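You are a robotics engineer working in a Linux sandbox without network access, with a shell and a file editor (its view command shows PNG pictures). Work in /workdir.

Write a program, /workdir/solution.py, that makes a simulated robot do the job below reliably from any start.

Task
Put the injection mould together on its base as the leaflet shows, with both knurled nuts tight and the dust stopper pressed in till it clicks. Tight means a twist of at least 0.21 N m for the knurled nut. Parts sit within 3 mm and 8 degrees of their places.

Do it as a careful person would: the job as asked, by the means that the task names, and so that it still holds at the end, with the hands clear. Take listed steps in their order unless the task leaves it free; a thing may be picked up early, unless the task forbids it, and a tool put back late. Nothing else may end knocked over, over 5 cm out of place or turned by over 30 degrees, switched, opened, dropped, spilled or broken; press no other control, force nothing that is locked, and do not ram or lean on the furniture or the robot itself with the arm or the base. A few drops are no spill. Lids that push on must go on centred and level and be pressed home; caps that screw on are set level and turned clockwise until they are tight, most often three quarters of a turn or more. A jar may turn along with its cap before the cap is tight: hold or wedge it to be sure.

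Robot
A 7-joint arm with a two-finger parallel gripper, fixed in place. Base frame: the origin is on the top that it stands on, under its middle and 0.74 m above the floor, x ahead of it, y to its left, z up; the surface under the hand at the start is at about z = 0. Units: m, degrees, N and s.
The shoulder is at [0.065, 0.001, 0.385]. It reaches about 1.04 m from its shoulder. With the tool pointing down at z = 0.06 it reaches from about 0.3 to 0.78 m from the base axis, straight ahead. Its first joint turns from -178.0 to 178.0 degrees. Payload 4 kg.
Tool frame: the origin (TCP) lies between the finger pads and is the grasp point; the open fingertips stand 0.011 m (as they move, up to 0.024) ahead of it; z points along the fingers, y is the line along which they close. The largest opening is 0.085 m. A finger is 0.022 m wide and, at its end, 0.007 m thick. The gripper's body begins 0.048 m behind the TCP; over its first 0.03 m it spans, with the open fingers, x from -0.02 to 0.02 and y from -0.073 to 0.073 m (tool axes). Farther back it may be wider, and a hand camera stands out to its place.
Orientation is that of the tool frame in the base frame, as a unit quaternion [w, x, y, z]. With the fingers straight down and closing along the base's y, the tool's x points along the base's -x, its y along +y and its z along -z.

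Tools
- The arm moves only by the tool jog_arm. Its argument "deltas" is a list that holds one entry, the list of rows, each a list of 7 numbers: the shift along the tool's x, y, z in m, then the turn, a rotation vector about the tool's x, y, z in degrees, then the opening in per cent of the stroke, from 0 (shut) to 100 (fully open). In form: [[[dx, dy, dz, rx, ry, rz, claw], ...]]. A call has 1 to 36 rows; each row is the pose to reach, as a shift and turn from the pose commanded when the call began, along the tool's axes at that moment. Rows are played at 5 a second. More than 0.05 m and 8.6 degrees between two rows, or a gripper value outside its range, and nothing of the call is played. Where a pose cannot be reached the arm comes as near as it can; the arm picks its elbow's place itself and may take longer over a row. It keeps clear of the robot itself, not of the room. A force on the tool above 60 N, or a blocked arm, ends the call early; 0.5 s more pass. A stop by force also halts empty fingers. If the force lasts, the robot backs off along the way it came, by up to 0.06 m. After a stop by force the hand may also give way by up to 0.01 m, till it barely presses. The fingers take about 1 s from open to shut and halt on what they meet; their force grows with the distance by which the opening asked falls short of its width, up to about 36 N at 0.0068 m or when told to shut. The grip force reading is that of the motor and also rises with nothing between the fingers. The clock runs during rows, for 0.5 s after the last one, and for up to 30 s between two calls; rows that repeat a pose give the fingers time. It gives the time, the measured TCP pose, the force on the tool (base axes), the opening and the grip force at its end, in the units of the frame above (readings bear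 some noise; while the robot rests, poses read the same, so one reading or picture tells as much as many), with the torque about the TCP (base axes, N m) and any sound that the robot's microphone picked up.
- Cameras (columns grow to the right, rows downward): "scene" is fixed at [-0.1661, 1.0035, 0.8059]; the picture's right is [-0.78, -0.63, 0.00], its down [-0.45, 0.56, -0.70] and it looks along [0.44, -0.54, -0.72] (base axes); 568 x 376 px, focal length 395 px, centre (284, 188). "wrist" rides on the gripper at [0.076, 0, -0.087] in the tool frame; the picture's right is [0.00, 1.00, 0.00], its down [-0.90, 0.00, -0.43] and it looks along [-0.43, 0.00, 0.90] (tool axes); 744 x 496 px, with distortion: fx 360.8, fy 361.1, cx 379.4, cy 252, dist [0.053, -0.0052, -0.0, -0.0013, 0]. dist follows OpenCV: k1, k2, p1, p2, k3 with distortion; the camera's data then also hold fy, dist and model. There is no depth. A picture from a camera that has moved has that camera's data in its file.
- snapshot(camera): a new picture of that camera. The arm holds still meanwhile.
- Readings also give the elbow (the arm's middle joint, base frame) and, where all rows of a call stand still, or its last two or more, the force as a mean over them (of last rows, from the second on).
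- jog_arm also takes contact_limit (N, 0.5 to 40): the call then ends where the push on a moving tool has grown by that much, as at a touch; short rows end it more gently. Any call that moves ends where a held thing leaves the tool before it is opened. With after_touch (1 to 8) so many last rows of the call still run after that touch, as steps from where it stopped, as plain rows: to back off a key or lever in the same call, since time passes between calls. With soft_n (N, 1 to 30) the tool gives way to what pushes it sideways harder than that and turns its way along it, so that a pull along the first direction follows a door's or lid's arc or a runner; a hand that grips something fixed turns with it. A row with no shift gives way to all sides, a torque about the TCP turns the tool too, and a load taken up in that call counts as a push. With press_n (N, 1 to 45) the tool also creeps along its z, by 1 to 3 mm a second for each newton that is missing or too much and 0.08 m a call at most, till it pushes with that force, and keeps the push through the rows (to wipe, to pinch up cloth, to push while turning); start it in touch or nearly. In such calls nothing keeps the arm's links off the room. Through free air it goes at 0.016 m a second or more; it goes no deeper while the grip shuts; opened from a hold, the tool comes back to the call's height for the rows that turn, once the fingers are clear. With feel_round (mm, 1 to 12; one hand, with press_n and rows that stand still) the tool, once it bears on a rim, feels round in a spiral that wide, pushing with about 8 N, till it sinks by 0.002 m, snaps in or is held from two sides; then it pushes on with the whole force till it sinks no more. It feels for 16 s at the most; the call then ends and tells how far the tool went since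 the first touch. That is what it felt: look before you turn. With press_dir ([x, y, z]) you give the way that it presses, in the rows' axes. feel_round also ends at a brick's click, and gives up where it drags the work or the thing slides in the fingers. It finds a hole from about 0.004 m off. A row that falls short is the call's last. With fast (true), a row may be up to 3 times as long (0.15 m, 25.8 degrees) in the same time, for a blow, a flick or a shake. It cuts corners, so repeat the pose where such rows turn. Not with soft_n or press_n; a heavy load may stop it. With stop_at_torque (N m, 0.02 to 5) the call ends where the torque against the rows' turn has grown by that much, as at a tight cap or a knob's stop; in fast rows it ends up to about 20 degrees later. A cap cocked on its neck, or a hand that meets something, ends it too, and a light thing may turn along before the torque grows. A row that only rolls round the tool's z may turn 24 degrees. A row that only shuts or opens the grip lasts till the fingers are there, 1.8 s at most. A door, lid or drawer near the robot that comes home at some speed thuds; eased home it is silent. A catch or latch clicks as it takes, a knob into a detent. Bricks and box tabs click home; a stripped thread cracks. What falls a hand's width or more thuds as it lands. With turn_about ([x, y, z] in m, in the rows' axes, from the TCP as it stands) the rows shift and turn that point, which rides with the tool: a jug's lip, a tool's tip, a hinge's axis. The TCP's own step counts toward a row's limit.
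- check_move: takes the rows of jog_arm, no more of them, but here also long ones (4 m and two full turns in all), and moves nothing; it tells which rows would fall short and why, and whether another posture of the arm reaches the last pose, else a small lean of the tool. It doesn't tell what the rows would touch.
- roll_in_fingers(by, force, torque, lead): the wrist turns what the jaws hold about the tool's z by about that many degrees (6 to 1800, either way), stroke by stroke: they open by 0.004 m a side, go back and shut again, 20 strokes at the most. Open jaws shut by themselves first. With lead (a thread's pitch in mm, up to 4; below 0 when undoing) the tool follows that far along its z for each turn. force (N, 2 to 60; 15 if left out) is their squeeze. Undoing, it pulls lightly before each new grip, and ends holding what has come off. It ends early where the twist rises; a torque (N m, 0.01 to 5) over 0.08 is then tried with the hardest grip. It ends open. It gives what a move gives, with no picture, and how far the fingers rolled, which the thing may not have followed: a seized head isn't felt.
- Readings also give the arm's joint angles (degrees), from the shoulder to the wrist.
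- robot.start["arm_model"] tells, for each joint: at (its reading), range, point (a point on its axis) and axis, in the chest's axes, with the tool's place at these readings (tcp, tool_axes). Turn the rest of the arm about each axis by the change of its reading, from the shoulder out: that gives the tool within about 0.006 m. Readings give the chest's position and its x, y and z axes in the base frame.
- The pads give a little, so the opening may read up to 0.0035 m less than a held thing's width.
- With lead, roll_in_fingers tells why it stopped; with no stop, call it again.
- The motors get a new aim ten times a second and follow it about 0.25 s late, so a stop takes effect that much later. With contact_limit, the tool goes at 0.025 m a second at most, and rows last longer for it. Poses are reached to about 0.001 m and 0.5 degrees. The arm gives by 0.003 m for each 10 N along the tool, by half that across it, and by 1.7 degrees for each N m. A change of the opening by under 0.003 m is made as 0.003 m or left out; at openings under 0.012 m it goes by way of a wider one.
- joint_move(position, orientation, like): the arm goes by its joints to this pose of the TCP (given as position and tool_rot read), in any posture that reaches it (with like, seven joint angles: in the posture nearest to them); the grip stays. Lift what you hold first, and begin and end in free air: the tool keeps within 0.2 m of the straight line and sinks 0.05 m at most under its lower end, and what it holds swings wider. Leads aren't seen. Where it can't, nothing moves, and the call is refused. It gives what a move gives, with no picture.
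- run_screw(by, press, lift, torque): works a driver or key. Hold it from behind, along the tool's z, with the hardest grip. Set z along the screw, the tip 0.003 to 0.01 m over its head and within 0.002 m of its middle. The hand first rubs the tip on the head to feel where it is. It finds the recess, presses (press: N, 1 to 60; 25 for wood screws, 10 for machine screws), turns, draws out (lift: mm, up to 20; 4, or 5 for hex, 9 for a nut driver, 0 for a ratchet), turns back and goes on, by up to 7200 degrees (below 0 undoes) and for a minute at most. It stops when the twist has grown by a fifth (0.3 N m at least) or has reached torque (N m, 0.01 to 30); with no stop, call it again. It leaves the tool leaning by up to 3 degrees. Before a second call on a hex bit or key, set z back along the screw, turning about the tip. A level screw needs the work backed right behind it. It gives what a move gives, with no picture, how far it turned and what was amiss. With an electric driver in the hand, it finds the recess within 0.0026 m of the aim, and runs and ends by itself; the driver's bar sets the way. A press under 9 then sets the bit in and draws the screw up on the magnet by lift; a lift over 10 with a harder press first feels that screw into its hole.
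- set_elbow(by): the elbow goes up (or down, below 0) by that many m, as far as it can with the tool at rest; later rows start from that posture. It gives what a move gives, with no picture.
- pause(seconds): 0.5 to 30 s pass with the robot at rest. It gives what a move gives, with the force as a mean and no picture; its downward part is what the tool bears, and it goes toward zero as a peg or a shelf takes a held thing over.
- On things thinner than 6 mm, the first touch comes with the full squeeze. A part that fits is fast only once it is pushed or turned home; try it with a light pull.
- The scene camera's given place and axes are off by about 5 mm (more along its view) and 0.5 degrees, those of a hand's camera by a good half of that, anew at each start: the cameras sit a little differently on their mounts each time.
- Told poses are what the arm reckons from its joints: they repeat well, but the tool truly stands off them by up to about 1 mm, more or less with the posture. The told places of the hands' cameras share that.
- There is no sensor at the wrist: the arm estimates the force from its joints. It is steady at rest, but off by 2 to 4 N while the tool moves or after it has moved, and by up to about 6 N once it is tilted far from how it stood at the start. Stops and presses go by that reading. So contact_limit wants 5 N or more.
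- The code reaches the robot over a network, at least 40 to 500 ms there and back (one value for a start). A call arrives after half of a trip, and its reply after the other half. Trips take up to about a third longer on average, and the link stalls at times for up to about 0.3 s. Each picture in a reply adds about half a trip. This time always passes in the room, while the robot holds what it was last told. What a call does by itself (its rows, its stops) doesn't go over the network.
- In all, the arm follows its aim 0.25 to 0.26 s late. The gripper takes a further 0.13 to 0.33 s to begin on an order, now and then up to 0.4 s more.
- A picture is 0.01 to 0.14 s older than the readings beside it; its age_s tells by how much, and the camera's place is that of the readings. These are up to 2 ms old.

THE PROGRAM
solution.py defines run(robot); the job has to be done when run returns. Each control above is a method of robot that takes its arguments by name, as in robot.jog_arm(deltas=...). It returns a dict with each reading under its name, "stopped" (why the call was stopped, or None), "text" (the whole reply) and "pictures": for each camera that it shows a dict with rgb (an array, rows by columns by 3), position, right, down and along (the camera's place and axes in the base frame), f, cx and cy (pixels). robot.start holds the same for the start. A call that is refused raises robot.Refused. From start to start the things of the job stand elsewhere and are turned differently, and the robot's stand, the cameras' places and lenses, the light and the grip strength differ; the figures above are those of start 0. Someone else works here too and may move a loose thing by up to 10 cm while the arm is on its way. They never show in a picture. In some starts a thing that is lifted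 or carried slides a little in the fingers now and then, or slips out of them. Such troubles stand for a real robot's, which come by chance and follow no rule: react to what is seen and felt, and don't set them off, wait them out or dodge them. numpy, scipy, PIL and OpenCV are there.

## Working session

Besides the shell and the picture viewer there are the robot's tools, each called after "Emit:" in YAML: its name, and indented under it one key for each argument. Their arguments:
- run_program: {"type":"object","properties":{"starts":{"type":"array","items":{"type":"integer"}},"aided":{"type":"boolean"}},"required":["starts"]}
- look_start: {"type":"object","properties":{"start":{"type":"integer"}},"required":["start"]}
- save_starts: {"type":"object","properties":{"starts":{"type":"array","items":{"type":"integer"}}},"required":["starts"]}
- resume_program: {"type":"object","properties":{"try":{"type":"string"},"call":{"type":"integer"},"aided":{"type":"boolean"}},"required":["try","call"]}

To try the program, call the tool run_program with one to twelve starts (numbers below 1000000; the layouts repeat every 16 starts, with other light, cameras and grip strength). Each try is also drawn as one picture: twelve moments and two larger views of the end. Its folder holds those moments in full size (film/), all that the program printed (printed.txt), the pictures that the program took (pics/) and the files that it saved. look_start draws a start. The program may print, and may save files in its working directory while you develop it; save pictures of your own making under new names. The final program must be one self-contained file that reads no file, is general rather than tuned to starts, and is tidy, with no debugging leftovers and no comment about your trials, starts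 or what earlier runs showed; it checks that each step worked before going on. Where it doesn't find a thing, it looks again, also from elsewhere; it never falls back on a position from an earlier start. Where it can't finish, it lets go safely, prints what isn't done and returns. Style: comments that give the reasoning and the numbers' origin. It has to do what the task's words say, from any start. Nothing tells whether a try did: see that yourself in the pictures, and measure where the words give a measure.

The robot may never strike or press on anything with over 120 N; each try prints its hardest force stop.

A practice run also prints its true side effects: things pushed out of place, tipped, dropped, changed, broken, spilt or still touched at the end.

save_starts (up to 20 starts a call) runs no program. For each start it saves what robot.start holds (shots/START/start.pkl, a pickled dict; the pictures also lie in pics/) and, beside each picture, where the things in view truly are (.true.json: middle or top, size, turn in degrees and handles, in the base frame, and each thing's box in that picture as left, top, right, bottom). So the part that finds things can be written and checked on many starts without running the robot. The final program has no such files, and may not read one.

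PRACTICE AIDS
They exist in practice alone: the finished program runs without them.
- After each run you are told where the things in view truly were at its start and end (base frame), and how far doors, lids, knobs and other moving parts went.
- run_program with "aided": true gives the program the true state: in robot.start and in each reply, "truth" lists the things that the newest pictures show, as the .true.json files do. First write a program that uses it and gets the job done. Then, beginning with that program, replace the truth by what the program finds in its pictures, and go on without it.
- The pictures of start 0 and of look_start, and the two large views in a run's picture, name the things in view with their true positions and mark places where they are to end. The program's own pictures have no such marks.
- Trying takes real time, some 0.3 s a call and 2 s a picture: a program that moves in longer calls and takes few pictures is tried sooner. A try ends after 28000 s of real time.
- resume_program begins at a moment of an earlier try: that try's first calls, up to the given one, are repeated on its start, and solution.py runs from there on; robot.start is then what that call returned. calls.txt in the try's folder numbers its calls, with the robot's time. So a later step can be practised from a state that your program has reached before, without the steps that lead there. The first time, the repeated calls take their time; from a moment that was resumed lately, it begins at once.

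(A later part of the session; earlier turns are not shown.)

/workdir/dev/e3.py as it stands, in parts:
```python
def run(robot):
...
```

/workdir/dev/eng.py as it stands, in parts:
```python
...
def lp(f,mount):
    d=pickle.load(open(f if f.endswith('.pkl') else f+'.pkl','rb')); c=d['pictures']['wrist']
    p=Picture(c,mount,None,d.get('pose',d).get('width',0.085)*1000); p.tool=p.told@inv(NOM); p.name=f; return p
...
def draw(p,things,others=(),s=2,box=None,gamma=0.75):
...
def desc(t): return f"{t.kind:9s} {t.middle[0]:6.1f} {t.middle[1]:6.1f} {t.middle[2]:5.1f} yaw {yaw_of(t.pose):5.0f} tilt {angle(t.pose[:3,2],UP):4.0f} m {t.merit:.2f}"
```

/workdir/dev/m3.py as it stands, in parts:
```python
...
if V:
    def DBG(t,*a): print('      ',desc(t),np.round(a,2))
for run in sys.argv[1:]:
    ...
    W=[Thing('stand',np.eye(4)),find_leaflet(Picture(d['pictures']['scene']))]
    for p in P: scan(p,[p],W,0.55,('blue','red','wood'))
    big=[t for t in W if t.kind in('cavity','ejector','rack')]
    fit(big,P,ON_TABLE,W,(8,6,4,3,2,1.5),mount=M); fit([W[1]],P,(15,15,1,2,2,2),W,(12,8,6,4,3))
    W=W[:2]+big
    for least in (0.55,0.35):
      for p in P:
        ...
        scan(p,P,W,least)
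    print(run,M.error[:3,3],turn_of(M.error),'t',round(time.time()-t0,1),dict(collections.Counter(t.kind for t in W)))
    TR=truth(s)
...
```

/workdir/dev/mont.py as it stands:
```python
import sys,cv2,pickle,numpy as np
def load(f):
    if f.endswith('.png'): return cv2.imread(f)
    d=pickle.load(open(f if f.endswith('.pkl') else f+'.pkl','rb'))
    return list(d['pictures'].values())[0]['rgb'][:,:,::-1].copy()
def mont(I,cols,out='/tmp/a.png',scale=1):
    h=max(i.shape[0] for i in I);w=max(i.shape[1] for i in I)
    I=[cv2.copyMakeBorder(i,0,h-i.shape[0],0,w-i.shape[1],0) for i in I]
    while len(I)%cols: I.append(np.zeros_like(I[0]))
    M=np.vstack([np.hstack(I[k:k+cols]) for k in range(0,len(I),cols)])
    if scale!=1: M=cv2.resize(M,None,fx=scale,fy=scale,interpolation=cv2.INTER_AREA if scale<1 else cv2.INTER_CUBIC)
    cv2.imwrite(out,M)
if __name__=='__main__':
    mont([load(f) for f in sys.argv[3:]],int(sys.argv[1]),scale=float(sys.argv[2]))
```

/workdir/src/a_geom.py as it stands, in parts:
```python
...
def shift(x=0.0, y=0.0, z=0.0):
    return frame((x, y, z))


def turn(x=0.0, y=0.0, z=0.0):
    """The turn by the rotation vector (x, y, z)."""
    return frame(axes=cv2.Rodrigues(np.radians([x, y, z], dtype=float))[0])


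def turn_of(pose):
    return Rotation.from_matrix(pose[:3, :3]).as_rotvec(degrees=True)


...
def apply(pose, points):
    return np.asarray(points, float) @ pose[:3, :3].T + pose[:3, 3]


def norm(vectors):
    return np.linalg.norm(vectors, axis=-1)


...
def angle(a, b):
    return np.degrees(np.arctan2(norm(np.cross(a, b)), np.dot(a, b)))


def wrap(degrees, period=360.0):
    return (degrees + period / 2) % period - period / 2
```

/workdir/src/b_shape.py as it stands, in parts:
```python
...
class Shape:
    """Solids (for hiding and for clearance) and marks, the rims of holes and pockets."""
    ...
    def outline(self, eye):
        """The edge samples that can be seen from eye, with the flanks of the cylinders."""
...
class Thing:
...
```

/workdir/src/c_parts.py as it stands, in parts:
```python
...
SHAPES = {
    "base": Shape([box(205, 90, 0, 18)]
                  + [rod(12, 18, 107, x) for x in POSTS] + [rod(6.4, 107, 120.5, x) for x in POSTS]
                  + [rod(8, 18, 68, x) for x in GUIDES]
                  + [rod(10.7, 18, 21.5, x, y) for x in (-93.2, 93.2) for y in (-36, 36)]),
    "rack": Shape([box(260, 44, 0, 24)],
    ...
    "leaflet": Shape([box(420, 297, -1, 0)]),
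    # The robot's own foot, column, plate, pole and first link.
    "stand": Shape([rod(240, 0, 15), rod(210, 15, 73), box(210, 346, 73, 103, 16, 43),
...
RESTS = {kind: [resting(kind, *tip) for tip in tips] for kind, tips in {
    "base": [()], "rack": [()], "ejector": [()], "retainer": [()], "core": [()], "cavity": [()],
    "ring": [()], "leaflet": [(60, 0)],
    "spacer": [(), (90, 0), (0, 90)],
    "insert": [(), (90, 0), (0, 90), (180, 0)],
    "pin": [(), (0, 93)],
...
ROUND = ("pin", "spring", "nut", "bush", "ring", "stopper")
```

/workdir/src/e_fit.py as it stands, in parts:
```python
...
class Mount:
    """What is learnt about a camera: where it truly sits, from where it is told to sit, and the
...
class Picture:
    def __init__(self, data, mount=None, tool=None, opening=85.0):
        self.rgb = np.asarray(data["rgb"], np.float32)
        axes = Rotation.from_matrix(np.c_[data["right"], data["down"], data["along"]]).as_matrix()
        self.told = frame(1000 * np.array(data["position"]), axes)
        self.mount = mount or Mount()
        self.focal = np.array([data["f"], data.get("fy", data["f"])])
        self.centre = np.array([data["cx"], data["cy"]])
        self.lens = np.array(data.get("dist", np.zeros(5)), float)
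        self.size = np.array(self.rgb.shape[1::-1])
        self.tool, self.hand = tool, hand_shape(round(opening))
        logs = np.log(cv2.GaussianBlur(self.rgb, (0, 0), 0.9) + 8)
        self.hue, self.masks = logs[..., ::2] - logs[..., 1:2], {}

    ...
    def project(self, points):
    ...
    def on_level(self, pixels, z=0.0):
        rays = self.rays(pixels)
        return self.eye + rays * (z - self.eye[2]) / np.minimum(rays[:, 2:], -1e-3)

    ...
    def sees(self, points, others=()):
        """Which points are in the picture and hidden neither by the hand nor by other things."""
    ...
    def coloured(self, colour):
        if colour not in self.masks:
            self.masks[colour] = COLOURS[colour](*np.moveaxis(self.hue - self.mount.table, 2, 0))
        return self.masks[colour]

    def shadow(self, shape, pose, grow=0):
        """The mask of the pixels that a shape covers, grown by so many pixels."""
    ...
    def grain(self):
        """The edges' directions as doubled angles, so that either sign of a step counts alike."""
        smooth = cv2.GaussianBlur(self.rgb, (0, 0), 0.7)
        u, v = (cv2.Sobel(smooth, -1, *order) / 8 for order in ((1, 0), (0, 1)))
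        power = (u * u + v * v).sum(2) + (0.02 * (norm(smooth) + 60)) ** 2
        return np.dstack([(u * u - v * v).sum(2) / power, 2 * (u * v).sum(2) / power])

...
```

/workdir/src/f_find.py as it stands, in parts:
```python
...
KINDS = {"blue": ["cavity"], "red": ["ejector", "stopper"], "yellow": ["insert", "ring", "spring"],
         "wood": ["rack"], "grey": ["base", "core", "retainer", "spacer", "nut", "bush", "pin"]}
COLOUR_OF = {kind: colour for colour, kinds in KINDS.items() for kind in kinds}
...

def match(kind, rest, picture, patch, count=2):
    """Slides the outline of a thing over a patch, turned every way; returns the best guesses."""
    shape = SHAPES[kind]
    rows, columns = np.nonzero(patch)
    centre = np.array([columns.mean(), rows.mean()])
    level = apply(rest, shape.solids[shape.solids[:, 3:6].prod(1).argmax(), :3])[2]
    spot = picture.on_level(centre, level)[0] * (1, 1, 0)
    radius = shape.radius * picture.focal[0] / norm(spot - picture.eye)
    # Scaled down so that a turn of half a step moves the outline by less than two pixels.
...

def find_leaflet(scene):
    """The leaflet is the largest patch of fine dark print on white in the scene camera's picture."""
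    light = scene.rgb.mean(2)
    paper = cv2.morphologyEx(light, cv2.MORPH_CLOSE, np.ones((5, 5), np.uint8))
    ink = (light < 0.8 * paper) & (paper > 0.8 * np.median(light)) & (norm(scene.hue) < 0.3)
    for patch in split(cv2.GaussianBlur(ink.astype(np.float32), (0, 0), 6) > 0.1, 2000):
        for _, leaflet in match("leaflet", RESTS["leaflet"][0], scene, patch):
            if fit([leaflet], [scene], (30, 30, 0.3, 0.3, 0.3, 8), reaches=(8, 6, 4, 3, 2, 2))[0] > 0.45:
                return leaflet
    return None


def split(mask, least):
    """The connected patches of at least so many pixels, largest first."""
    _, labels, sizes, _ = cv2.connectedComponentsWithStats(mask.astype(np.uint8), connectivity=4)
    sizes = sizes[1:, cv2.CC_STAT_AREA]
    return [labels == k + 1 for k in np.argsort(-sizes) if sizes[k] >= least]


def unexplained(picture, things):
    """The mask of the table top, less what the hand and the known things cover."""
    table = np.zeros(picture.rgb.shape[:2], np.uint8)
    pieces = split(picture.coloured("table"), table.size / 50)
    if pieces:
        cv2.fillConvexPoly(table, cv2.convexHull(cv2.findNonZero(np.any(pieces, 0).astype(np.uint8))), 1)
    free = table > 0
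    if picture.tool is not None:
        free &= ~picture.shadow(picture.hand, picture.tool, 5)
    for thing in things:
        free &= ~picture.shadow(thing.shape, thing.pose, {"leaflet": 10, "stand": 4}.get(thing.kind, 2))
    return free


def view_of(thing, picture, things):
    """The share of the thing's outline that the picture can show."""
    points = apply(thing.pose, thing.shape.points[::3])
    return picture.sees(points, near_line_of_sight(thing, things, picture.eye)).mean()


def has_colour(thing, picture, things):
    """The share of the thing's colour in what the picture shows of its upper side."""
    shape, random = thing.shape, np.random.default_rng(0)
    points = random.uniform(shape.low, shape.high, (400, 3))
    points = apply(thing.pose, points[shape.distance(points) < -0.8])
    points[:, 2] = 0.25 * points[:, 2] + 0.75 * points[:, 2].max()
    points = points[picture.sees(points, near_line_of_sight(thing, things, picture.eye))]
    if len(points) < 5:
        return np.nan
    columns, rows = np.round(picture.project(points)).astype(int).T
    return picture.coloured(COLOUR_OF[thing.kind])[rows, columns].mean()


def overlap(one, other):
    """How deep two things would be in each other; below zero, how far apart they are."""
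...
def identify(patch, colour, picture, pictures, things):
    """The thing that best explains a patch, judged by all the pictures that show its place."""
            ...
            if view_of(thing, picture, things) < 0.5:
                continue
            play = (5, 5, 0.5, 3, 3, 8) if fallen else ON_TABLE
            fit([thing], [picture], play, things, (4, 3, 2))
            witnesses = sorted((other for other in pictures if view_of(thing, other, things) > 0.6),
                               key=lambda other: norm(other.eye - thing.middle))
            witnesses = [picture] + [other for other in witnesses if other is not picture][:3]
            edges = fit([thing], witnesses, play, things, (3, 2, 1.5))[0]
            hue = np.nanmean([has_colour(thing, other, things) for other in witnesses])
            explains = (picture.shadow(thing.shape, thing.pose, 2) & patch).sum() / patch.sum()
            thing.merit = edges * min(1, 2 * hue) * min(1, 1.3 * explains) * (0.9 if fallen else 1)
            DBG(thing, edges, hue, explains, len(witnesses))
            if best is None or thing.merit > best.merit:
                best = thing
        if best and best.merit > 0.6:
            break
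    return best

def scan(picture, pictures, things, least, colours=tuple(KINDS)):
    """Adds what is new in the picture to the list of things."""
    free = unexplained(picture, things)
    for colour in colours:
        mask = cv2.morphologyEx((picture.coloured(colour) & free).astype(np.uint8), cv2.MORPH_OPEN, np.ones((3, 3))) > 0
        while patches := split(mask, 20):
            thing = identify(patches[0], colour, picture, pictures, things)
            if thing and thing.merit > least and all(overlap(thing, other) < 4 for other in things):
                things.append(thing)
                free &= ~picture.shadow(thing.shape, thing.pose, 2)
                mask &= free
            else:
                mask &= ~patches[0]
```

```bash
cd /workdir; python - <<'E'
s=open('src/f_find.py').read()
a=s.index('def match'); b=s.index('def find_leaflet')
s=s[:a]+'''def match(kind, rest, picture, patch):
    """Slides the outline of a thing over a patch, turned every way; returns the two best guesses."""
    shape = SHAPES[kind]
    rows, columns = np.nonzero(patch)
    centre = np.array([columns.mean(), rows.mean()])
    level = apply(rest, shape.solids[shape.solids[:, 3:6].prod(1).argmax(), :3])[2]
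    spot = picture.on_level(centre, level)[0] * (1, 1, 0)
    radius = shape.radius * picture.focal[0] / norm(spot - picture.eye)
    # Scaled down so that a turn of half a step moves the outline by less than two pixels.
    scale = min(1.0, 26 / radius)
    half = int(1.6 * radius * scale) + 3
    slide = int(scale * (max(np.ptp(rows), np.ptp(columns)) / 3 + 0.4 * radius)) + 2
    size = 2 * (half + slide) + 1
    windows = []
    for field, gain in zip((*picture.grain, patch.astype(np.float32)), (scale ** -0.5, scale ** -0.5, 0.4)):
        field = cv2.getRectSubPix(field, (round(size / scale),) * 2, tuple(centre))
        field = cv2.GaussianBlur(cv2.resize(field, (size, size), interpolation=cv2.INTER_AREA), (0, 0), 0.8)
        windows.append(np.lib.stride_tricks.sliding_window_view(gain * field, (2 * slide + 1,) * 2))
    upright = abs(rest[2, 2]) > 0.99
    sweep = 1 if kind in ROUND and upright else 360 if kind in (*ROUND, "rack") or not upright else 180
    guesses = []
    for yaw in range(0, sweep, 12 if radius < 20 else 6):
        pose = shift(*spot) @ turn(z=yaw) @ rest
        edges = shape.outline(apply(inv(pose), picture.eye))
        pixels = picture.project(apply(pose, edges[:, :3]))
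        along = picture.project(apply(pose, edges[:, :3] + 0.1 * edges[:, 3:6])) - pixels
        u, v = (along / (norm(along)[:, None] + 1e-9)).T
        inside = (pixels + pixels[::-1] + pixels.mean(0)) / 3
        score = 0
        for window, points, weight in zip(windows, (pixels, pixels, inside), (v * v - u * u, -2 * u * v, 1)):
            cells = np.clip(np.round((points - centre) * scale).astype(int) + half, 0, 2 * half)
            weight = (weight * edges[:, 6] / edges[:, 6].sum()).astype(np.float32)
            score = score + np.tensordot(weight, window[cells[:, 1], cells[:, 0]], 1)
        _, score, _, cell = cv2.minMaxLoc(score)
        guesses.append((score, yaw, centre + (np.array(cell) - slide) / scale))
    best = []
    for score, yaw, pixel in sorted(guesses, key=lambda guess: -guess[0]):
        if len(best) < 2 and all(abs(wrap(yaw - other[1], sweep)) > 20 for other in best):
            best.append((score, yaw, picture.on_level(pixel, level)[0] * (1, 1, 0)))
    return [(score, Thing(kind, shift(*place) @ turn(z=yaw) @ rest)) for score, yaw, place in best]


'''+s[b:]
a=s.index('def unexplained'); b=s.index('def view_of')
s=s[:a]+'''def unexplained(picture, things):
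    """For each colour, its mask on the table top, less what the hand and the known things cover."""
    table = np.zeros(picture.rgb.shape[:2], np.uint8)
    pieces = split(picture.coloured("table"), table.size / 50)
    if pieces:
        cv2.fillConvexPoly(table, cv2.convexHull(cv2.findNonZero(np.any(pieces, 0).astype(np.uint8))), 1)
    free = cv2.erode(table, np.ones((5, 5))) > 0
    if picture.tool is not None:
        free &= ~picture.shadow(picture.hand, picture.tool, 5)
    masks = {colour: picture.coloured(colour) & free for colour in KINDS}
    for thing in things:
        free = ~picture.shadow(thing.shape, thing.pose, 2 if thing.kind in COLOUR_OF else 10)
        for colour in KINDS:
            # Holes look grey, and the rim of a coloured part looks like wood.
            if colour in ("grey", "wood", COLOUR_OF.get(thing.kind, colour)):
                masks[colour] &= free
    return {colour: cv2.morphologyEx(mask.astype(np.uint8), cv2.MORPH_OPEN, np.ones((3, 3))) > 0
            for colour, mask in masks.items()}


'''+s[b:]
s=s.replace('''    if len(points) < 5:
        return np.nan
    columns, rows = np.round(picture.project(points)).astype(int).T
    return picture.coloured(COLOUR_OF[thing.kind])[rows, columns].mean()''','''    columns, rows = np.round(picture.project(points)).astype(int).T
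    return picture.coloured(COLOUR_OF[thing.kind])[rows, columns].sum() / (len(points) + 1)''').replace('np.nanmean','np.mean')
a=s.index('def scan')
s=s[:a]+'''def scan(picture, pictures, things, least, colours=tuple(KINDS)):
    """Adds what is new in the picture to the list of things, if its merit is at least so high."""
    masks = unexplained(picture, things)
    for colour in colours:
        mask = masks[colour]
        while patches := split(mask, 20):
            key = cv2.boundingRect(patches[0].astype(np.uint8))
            if key not in picture.guesses:
                picture.guesses[key] = identify(patches[0], colour, picture, pictures, things)
            thing = picture.guesses[key]
            # A small part may lie in a hole of a part of another colour.
            rivals = [other for other in things if COLOUR_OF.get(other.kind, colour) == colour]
            if thing and thing.merit > least and all(overlap(thing, other) < 4 for other in rivals):
                things.append(thing)
                mask &= ~picture.shadow(thing.shape, thing.pose, 2)
            else:
                mask &= ~patches[0]
'''
open('src/f_find.py','w').write(s)
s=open('src/e_fit.py').read()
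s=s.replace("return np.dstack([(u * u - v * v).sum(2) / power, 2 * (u * v).sum(2) / power])","return (u * u - v * v).sum(2) / power, 2 * (u * v).sum(2) / power")
s=s.replace("self.hue, self.masks = logs[..., ::2] - logs[..., 1:2], {}","self.hue, self.masks, self.guesses = logs[..., ::2] - logs[..., 1:2], {}, {}")
open('src/e_fit.py','w').write(s)
s=open('src/c_parts.py').read()
s=s.replace('''    # The robot's own''','''    "prop": Shape([box(440, 330, 0, 5, y=100)]),  # the leaflet's prop and the strip behind it
    # The robot's own''')
open('src/c_parts.py','w').write(s)
s=open('dev/m3.py').read()
s=s.replace("    for p in P: scan(p,[p]","    W.append(Thing('prop',W[1].pose@inv(RESTS['leaflet'][0])))\n    for p in P: scan(p,[p]").replace("W=W[:2]+big","W=W[:3]+big; W[2].pose=W[1].pose@inv(RESTS['leaflet'][0])").replace("W[2:]","W[3:]").replace("(0.55,0.35)","(0.55,0.42,0.3)")
s=s.replace("        print('  ',desc(t)","        if V or t.merit<0.55 or angle(t.pose[:3,2],UP)>5 or (e and 1.2<e[0]<30) or t.kind in('nut','stopper','base'): print('  ',desc(t)").replace("dict(collections.Counter(t.kind for t in W))","{k:(n,m) for k,m in dict(base=1,rack=1,spacer=2,ejector=1,retainer=1,spring=2,core=1,insert=2,cavity=1,nut=2,bush=1,ring=1,stopper=1,pin=0).items() if (n:=sum(t.kind==k for t in W))!=m}")
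open('dev/m3.py','w').write(s)
E
export OMP_NUM_THREADS=1; (python dev/m3.py 008_start{0,1,7,8} > /tmp/o1 2>&1 &  python dev/m3.py 008_start{13,15} 005_start{6,9} > /tmp/o2 2>&1; wait); cat /tmp/o1 /tmp/o2
```

```text
008_start0 [ 1.7  -1.57 -4.13] [-0.04  0.07  0.15] t 12.6 {'nut': (3, 2), 'bush': (2, 1), 'pin': (1, 0)}
   nut        259.1  251.8   7.8 yaw     0 tilt    0 m 0.80 (array([-0.1,  0.2,  0.2]), 0)
   nut        143.2   79.8   7.8 yaw     0 tilt    0 m 0.70 
   stopper    204.8  297.8   9.9 yaw    72 tilt   90 m 0.58 
   base       235.4  423.8  60.5 yaw    90 tilt    0 m 0.62 
   nut        565.1  617.5  14.9 yaw    90 tilt   87 m 0.39 
   bush       518.1  607.3  11.9 yaw   -12 tilt   74 m 0.30 
   pin        556.8  631.6   4.8 yaw    17 tilt   93 m 0.36 
008_start1 [-2.62  2.99 -2.32] [-0.05  0.11  0.25] t 10.8 {}
   base       475.7  235.8  60.3 yaw    -0 tilt    0 m 0.61 
   stopper    479.8  478.8  10.0 yaw    -0 tilt    0 m 0.75 
   nut        695.2  482.0   7.9 yaw     0 tilt    0 m 0.75 
   insert     867.7  114.8   9.9 yaw   152 tilt    0 m 0.74 (array([ 1.3, -0.8,  0.1]), 0)
   nut        816.3  232.5   8.0 yaw     0 tilt    0 m 0.73 
008_start7 [-0.9  -0.07  0.66] [0.16 0.27 0.25] t 9.4 {}
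   stopper    503.4  326.1  10.0 yaw     0 tilt    0 m 0.83 
   base       476.2  185.2  60.6 yaw    -0 tilt    0 m 0.58 
   bush       637.5  414.1  16.9 yaw     0 tilt    0 m 0.66 (array([-0.5, -1.1,  0.1]), 0)
   nut        656.6  203.5   7.9 yaw     0 tilt    0 m 0.77 
   nut        782.4  194.0   7.9 yaw     0 tilt    0 m 0.76 
008_start8 [-1.53  1.68  2.12] [ 0.08 -0.09 -0.32] t 14.2 {}
   stopper    455.6 -270.0   9.0 yaw  -180 tilt   52 m 0.58 
   nut        556.6 -182.1   8.0 yaw    -0 tilt    0 m 0.59 
   nut        711.3 -291.2   8.0 yaw     0 tilt    0 m 0.60 
   insert     452.5 -371.1  10.0 yaw   168 tilt    0 m 0.53 (array([-0.5,  0.1,  0. ]), 0)
   base       432.3  -99.5  60.9 yaw   135 tilt    0 m 0.44 
   insert     445.0   61.4   9.9 yaw   161 tilt    0 m 0.54 (array([-0. , -0.4,  0.1]), 0)
   rack       701.2 -118.8  12.2 yaw   -20 tilt    0 m 0.50 
008_start13 [ 2.21  2.48 -5.33] [-0.42  0.08  0.48] t 8.6 {'stopper': (2, 1)}
   ejector    285.1  346.7   5.8 yaw   145 tilt    0 m 0.80 (array([-0.1,  1.3,  0.2]), 0)
   base       376.1  234.4  60.8 yaw     0 tilt    0 m 0.58 
   stopper    774.0  397.8  10.0 yaw     0 tilt    0 m 0.78 
   stopper    774.0  387.8   9.9 yaw     0 tilt    0 m 0.71 
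   nut        743.2  168.6   8.0 yaw     0 tilt    0 m 0.71 
   nut        617.9  249.9   7.9 yaw     0 tilt    0 m 0.79 
   insert     548.4  287.9  10.0 yaw    67 tilt    0 m 0.69 (array([-0.4,  1.1, -0. ]), 0)
008_start15 [ 0.57  2.06 -5.69] [ 0.09  0.13 -0.02] t 19.2 {'spacer': (3, 2), 'nut': (3, 2), 'stopper': (2, 1), 'pin': (2, 0)}
   base       432.2 -170.5  60.3 yaw   135 tilt    0 m 0.57 
   nut        435.4  -35.6   7.9 yaw    -0 tilt    0 m 0.80 
   stopper    634.9  -91.1  10.0 yaw    -0 tilt    0 m 0.73 
   nut        438.2  543.5  14.9 yaw    48 tilt   99 m 0.66 
   stopper    640.4  -97.9  10.0 yaw     0 tilt    0 m 0.84 
   nut        584.3 -496.9   7.9 yaw     0 tilt    0 m 0.72 
   bush       424.3 -262.2  11.7 yaw  -141 tilt   67 m 0.52 (array([-0.3,  0.2, -0.7]), 66)
   spacer     721.8  -44.0  28.0 yaw    49 tilt   92 m 0.43 
   pin        577.5   84.2   5.2 yaw   137 tilt   91 m 0.39 
   pin        523.3  136.8   5.3 yaw   -49 tilt   91 m 0.34 
005_start6 [2.18 2.58 1.87] [ 0.21 -0.21 -0.23] t 13.1 {'insert': (3, 2)}
   stopper    649.1 -199.1  10.0 yaw     0 tilt    0 m 0.81 
   nut        725.4 -186.3   7.9 yaw     0 tilt    0 m 0.72 
   nut        657.4 -331.1   8.0 yaw     0 tilt    0 m 0.71 
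   base       362.0  -28.5  60.5 yaw   134 tilt    0 m 0.46 
   insert     195.9 -363.6  10.0 yaw    45 tilt  177 m 0.38 
005_start9 [ 0.81  1.67 -1.45] [0.07 0.03 0.06] t 14.2 {'nut': (4, 2)}
   nut        517.8  247.4   7.8 yaw    -0 tilt    0 m 0.71 
   bush       532.7  449.6  16.8 yaw    -0 tilt    0 m 0.61 (array([0.3, 1.4, 0.2]), 0)
   stopper    603.5  441.5  10.0 yaw     0 tilt    0 m 0.76 
   spring     700.0  216.4  14.7 yaw     0 tilt    0 m 0.70 (array([0. , 1.6, 0.3]), 0)
   spring     752.4  355.2  14.6 yaw     0 tilt    0 m 0.71 (array([0.6, 1.8, 0.4]), 0)
   nut        738.9  284.5   7.9 yaw     0 tilt    0 m 0.65 
   base       375.7  234.7  60.7 yaw    -0 tilt    0 m 0.50 
   nut        371.8 -115.4  14.9 yaw   -92 tilt   99 m 0.37 
   nut        350.5 -115.4  14.9 yaw   -88 tilt   99 m 0.38 
```

```bash
cd /workdir; cat > dev/m4.py <<'E'
exec(open('/workdir/dev/eng.py').read())
def show(run,x,y,n=3,half=60,out=300):
    s=int(run.split('start')[1]); L,E=pickle.load(open(f'dev/w{s}.pkl','rb')); M=Mount(); M.error=E
    W=[Thing(*l) for l in L]; P=[lp(f,M) for f in sorted(glob.glob(f'runs/{run}/s[0-9]*.pkl'))]
    c=np.array([[x,y,10.]]); P=sorted([p for p in P if p.sees(c)[0]],key=lambda p:norm(p.eye-c[0]))[:n]; I=[]
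    for p in P:
        im=draw(p,W[1:],s=3); u=p.project(c)[0]*3
        I.append(cv2.resize(cv2.getRectSubPix(im,(6*half,6*half),tuple(u)),(out,out),interpolation=cv2.INTER_AREA))
    return I+[np.zeros((out,out,3),'u1')]*(n-len(I))
if __name__=='__main__':
    mont(show('008_start13',774,392,2,40)+show('008_start15',637,-95,2,40)+show('008_start15',577,84,2,120)+show('008_start15',438,543,2)+show('008_start0',565,617,2,100)+show('005_start6',195,-363,2)+show('005_start9',371,-115,2)+show('008_start8',455,-270,2,40),4)
E
python dev/m4.py
```

```text
(no output)
```

View /tmp/a.png

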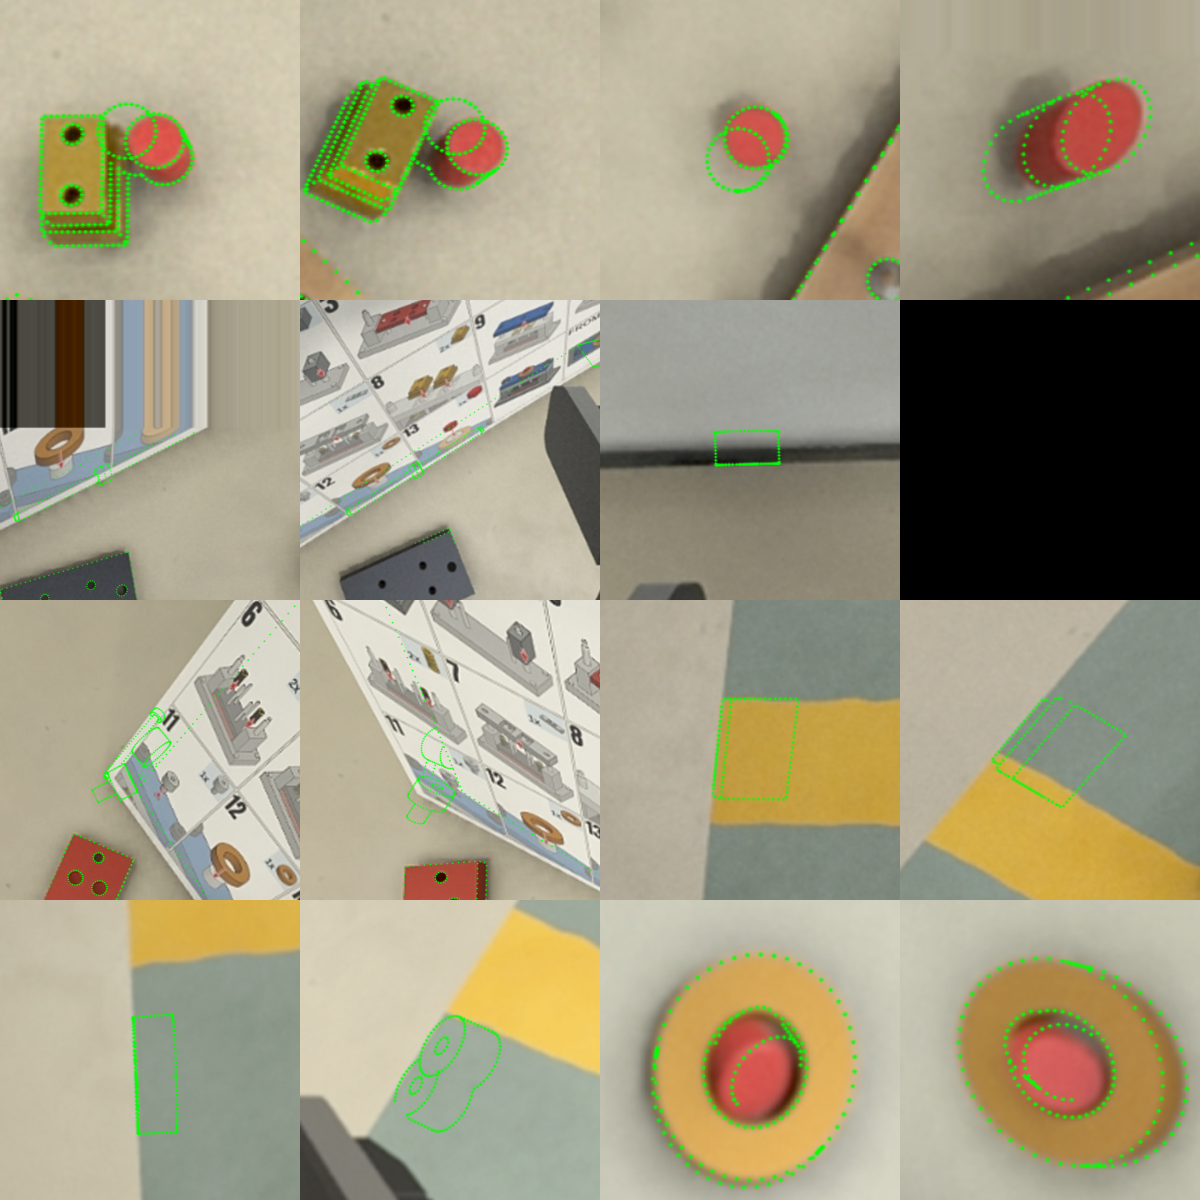

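```bash
cd /workdir; cat > dev/m5.py <<'E'
exec(open('/workdir/dev/eng.py').read())
# calibrate the scene camera on the known things, then fit the leaflet's size and lean
for run in ['008_start0','008_start1','008_start7','008_start8','008_start13','008_start15','005_start6','005_start9']:
    s=int(run.split('start')[1]); L,E=pickle.load(open(f'dev/w{s}.pkl','rb')); M=Mount(); M.error=E
    W=[Thing(*l) for l in L]; P=[lp(f,M) for f in sorted(glob.glob(f'runs/{run}/s[0-9]*.pkl'))]
    d=pickle.load(open(f'shots/{s}/start.pkl','rb')); S=Picture(d['pictures']['scene'])
    big=[t for t in W if t.kind in('cavity','ejector','rack','core','retainer','base','ring')]
    q=fit(big,[S],[.01]*6,W,(6,5,4,3,2,1.5),mount=S.mount)
    lf=find_leaflet(S); p0=lf.pose.copy()
    best=[]
    for w in (400,410,420,430,440,450):
      for h in (280,290,297,305,312):
        SHAPES['leaflet']=Shape([box(w,h,-1,0)]); t=Thing('leaflet',p0.copy())
        fit([t],[S],(10,10,3,3,3,3),W[3:],(4,3,2,2))
        qq=fit([t],[S]+P,(10,10,3,3,3,3),W[3:],(8,6,4,3,2))[0]; best.append((round(qq,2),w,h,round(angle(t.pose[:3,2],UP),1),(t.middle-lf.middle).round(0),apply(t.pose,[0,-h/2,0])[2].round(1)))
    SHAPES['leaflet']=Shape([box(420,297,-1,0)])
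    print(s,np.round(q,2),S.mount.error[:3,3],turn_of(S.mount.error)); 
    for b in sorted(best,key=lambda b:-b[0])[:2]: print('    ',*b)
E
python dev/m5.py
```

```text
0 [0.86 0.85 0.82 0.64 0.83 0.87 0.84] [-2.38  1.11 -1.61] [-0.53 -0.22 -0.39]
     0.68 420 290 60.5 [-6.  2.  2.] 4.8
     0.65 420 297 58.6 [-0.  2.  4.] 5.9
1 [0.76 0.86 0.82 0.8  0.64 0.72 0.82] [-1.01 -1.15  3.03] [ 0.49 -0.02 -0.2 ]
     0.78 420 280 60.1 [ 3. -9. -3.] 5.0
     0.66 420 297 61.7 [ 3. -8.  6.] 4.2
7 [0.79 0.87 0.84 0.82 0.69 0.84 0.88] [-3.4  -2.21  3.61] [ 0.58 -0.29  0.01]
     0.75 420 280 60.4 [ 2. -7. -3.] 4.8
     0.75 420 297 58.7 [1. 1. 5.] 7.3
8 [0.63 0.85 0.81 0.75 0.57 0.59 0.74] [-1.53 -1.98 -9.78] [0.42 0.14 0.26]
     0.73 420 297 58.9 [-2. -3.  6.] 8.3
     0.66 410 297 58.9 [ 2. -7.  7.] 9.0
13 [0.76 0.87 0.84 0.88 0.69 0.87 0.87] [ 0.34  0.19 -4.54] [-0.2  -0.12  0.05]
     0.74 420 297 59.0 [ 0. -1.  7.] 8.4
     0.69 410 297 59.0 [ 5. -1.  7.] 8.3
15 [0.82 0.87 0.8  0.66 0.81 0.71 0.89] [ 4.86 -4.81  4.13] [-0.35 -0.25 -0.3 ]
     0.7 420 297 59.3 [-1. -3.  4.] 5.2
     0.67 410 297 59.3 [ 3. -6.  4.] 5.2
6 [0.78 0.89 0.76 0.86 0.81 0.87 0.67] [ 0.81  1.23 -3.77] [ 0.29 -0.34  0.35]
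     0.75 420 290 60.1 [-2. -5.  2.] 5.6
     0.71 420 297 58.8 [ 1. -2.  6.] 8.0
9 [0.83 0.4  0.78 0.84 0.72 0.68 0.67] [ 0.8  -1.37  3.63] [ 0.09 -0.32  0.14]
     0.67 420 305 60.9 [  3. -10.   6.] 2.1
     0.63 420 290 58.7 [ 3. -7. 10.] 15.3
```

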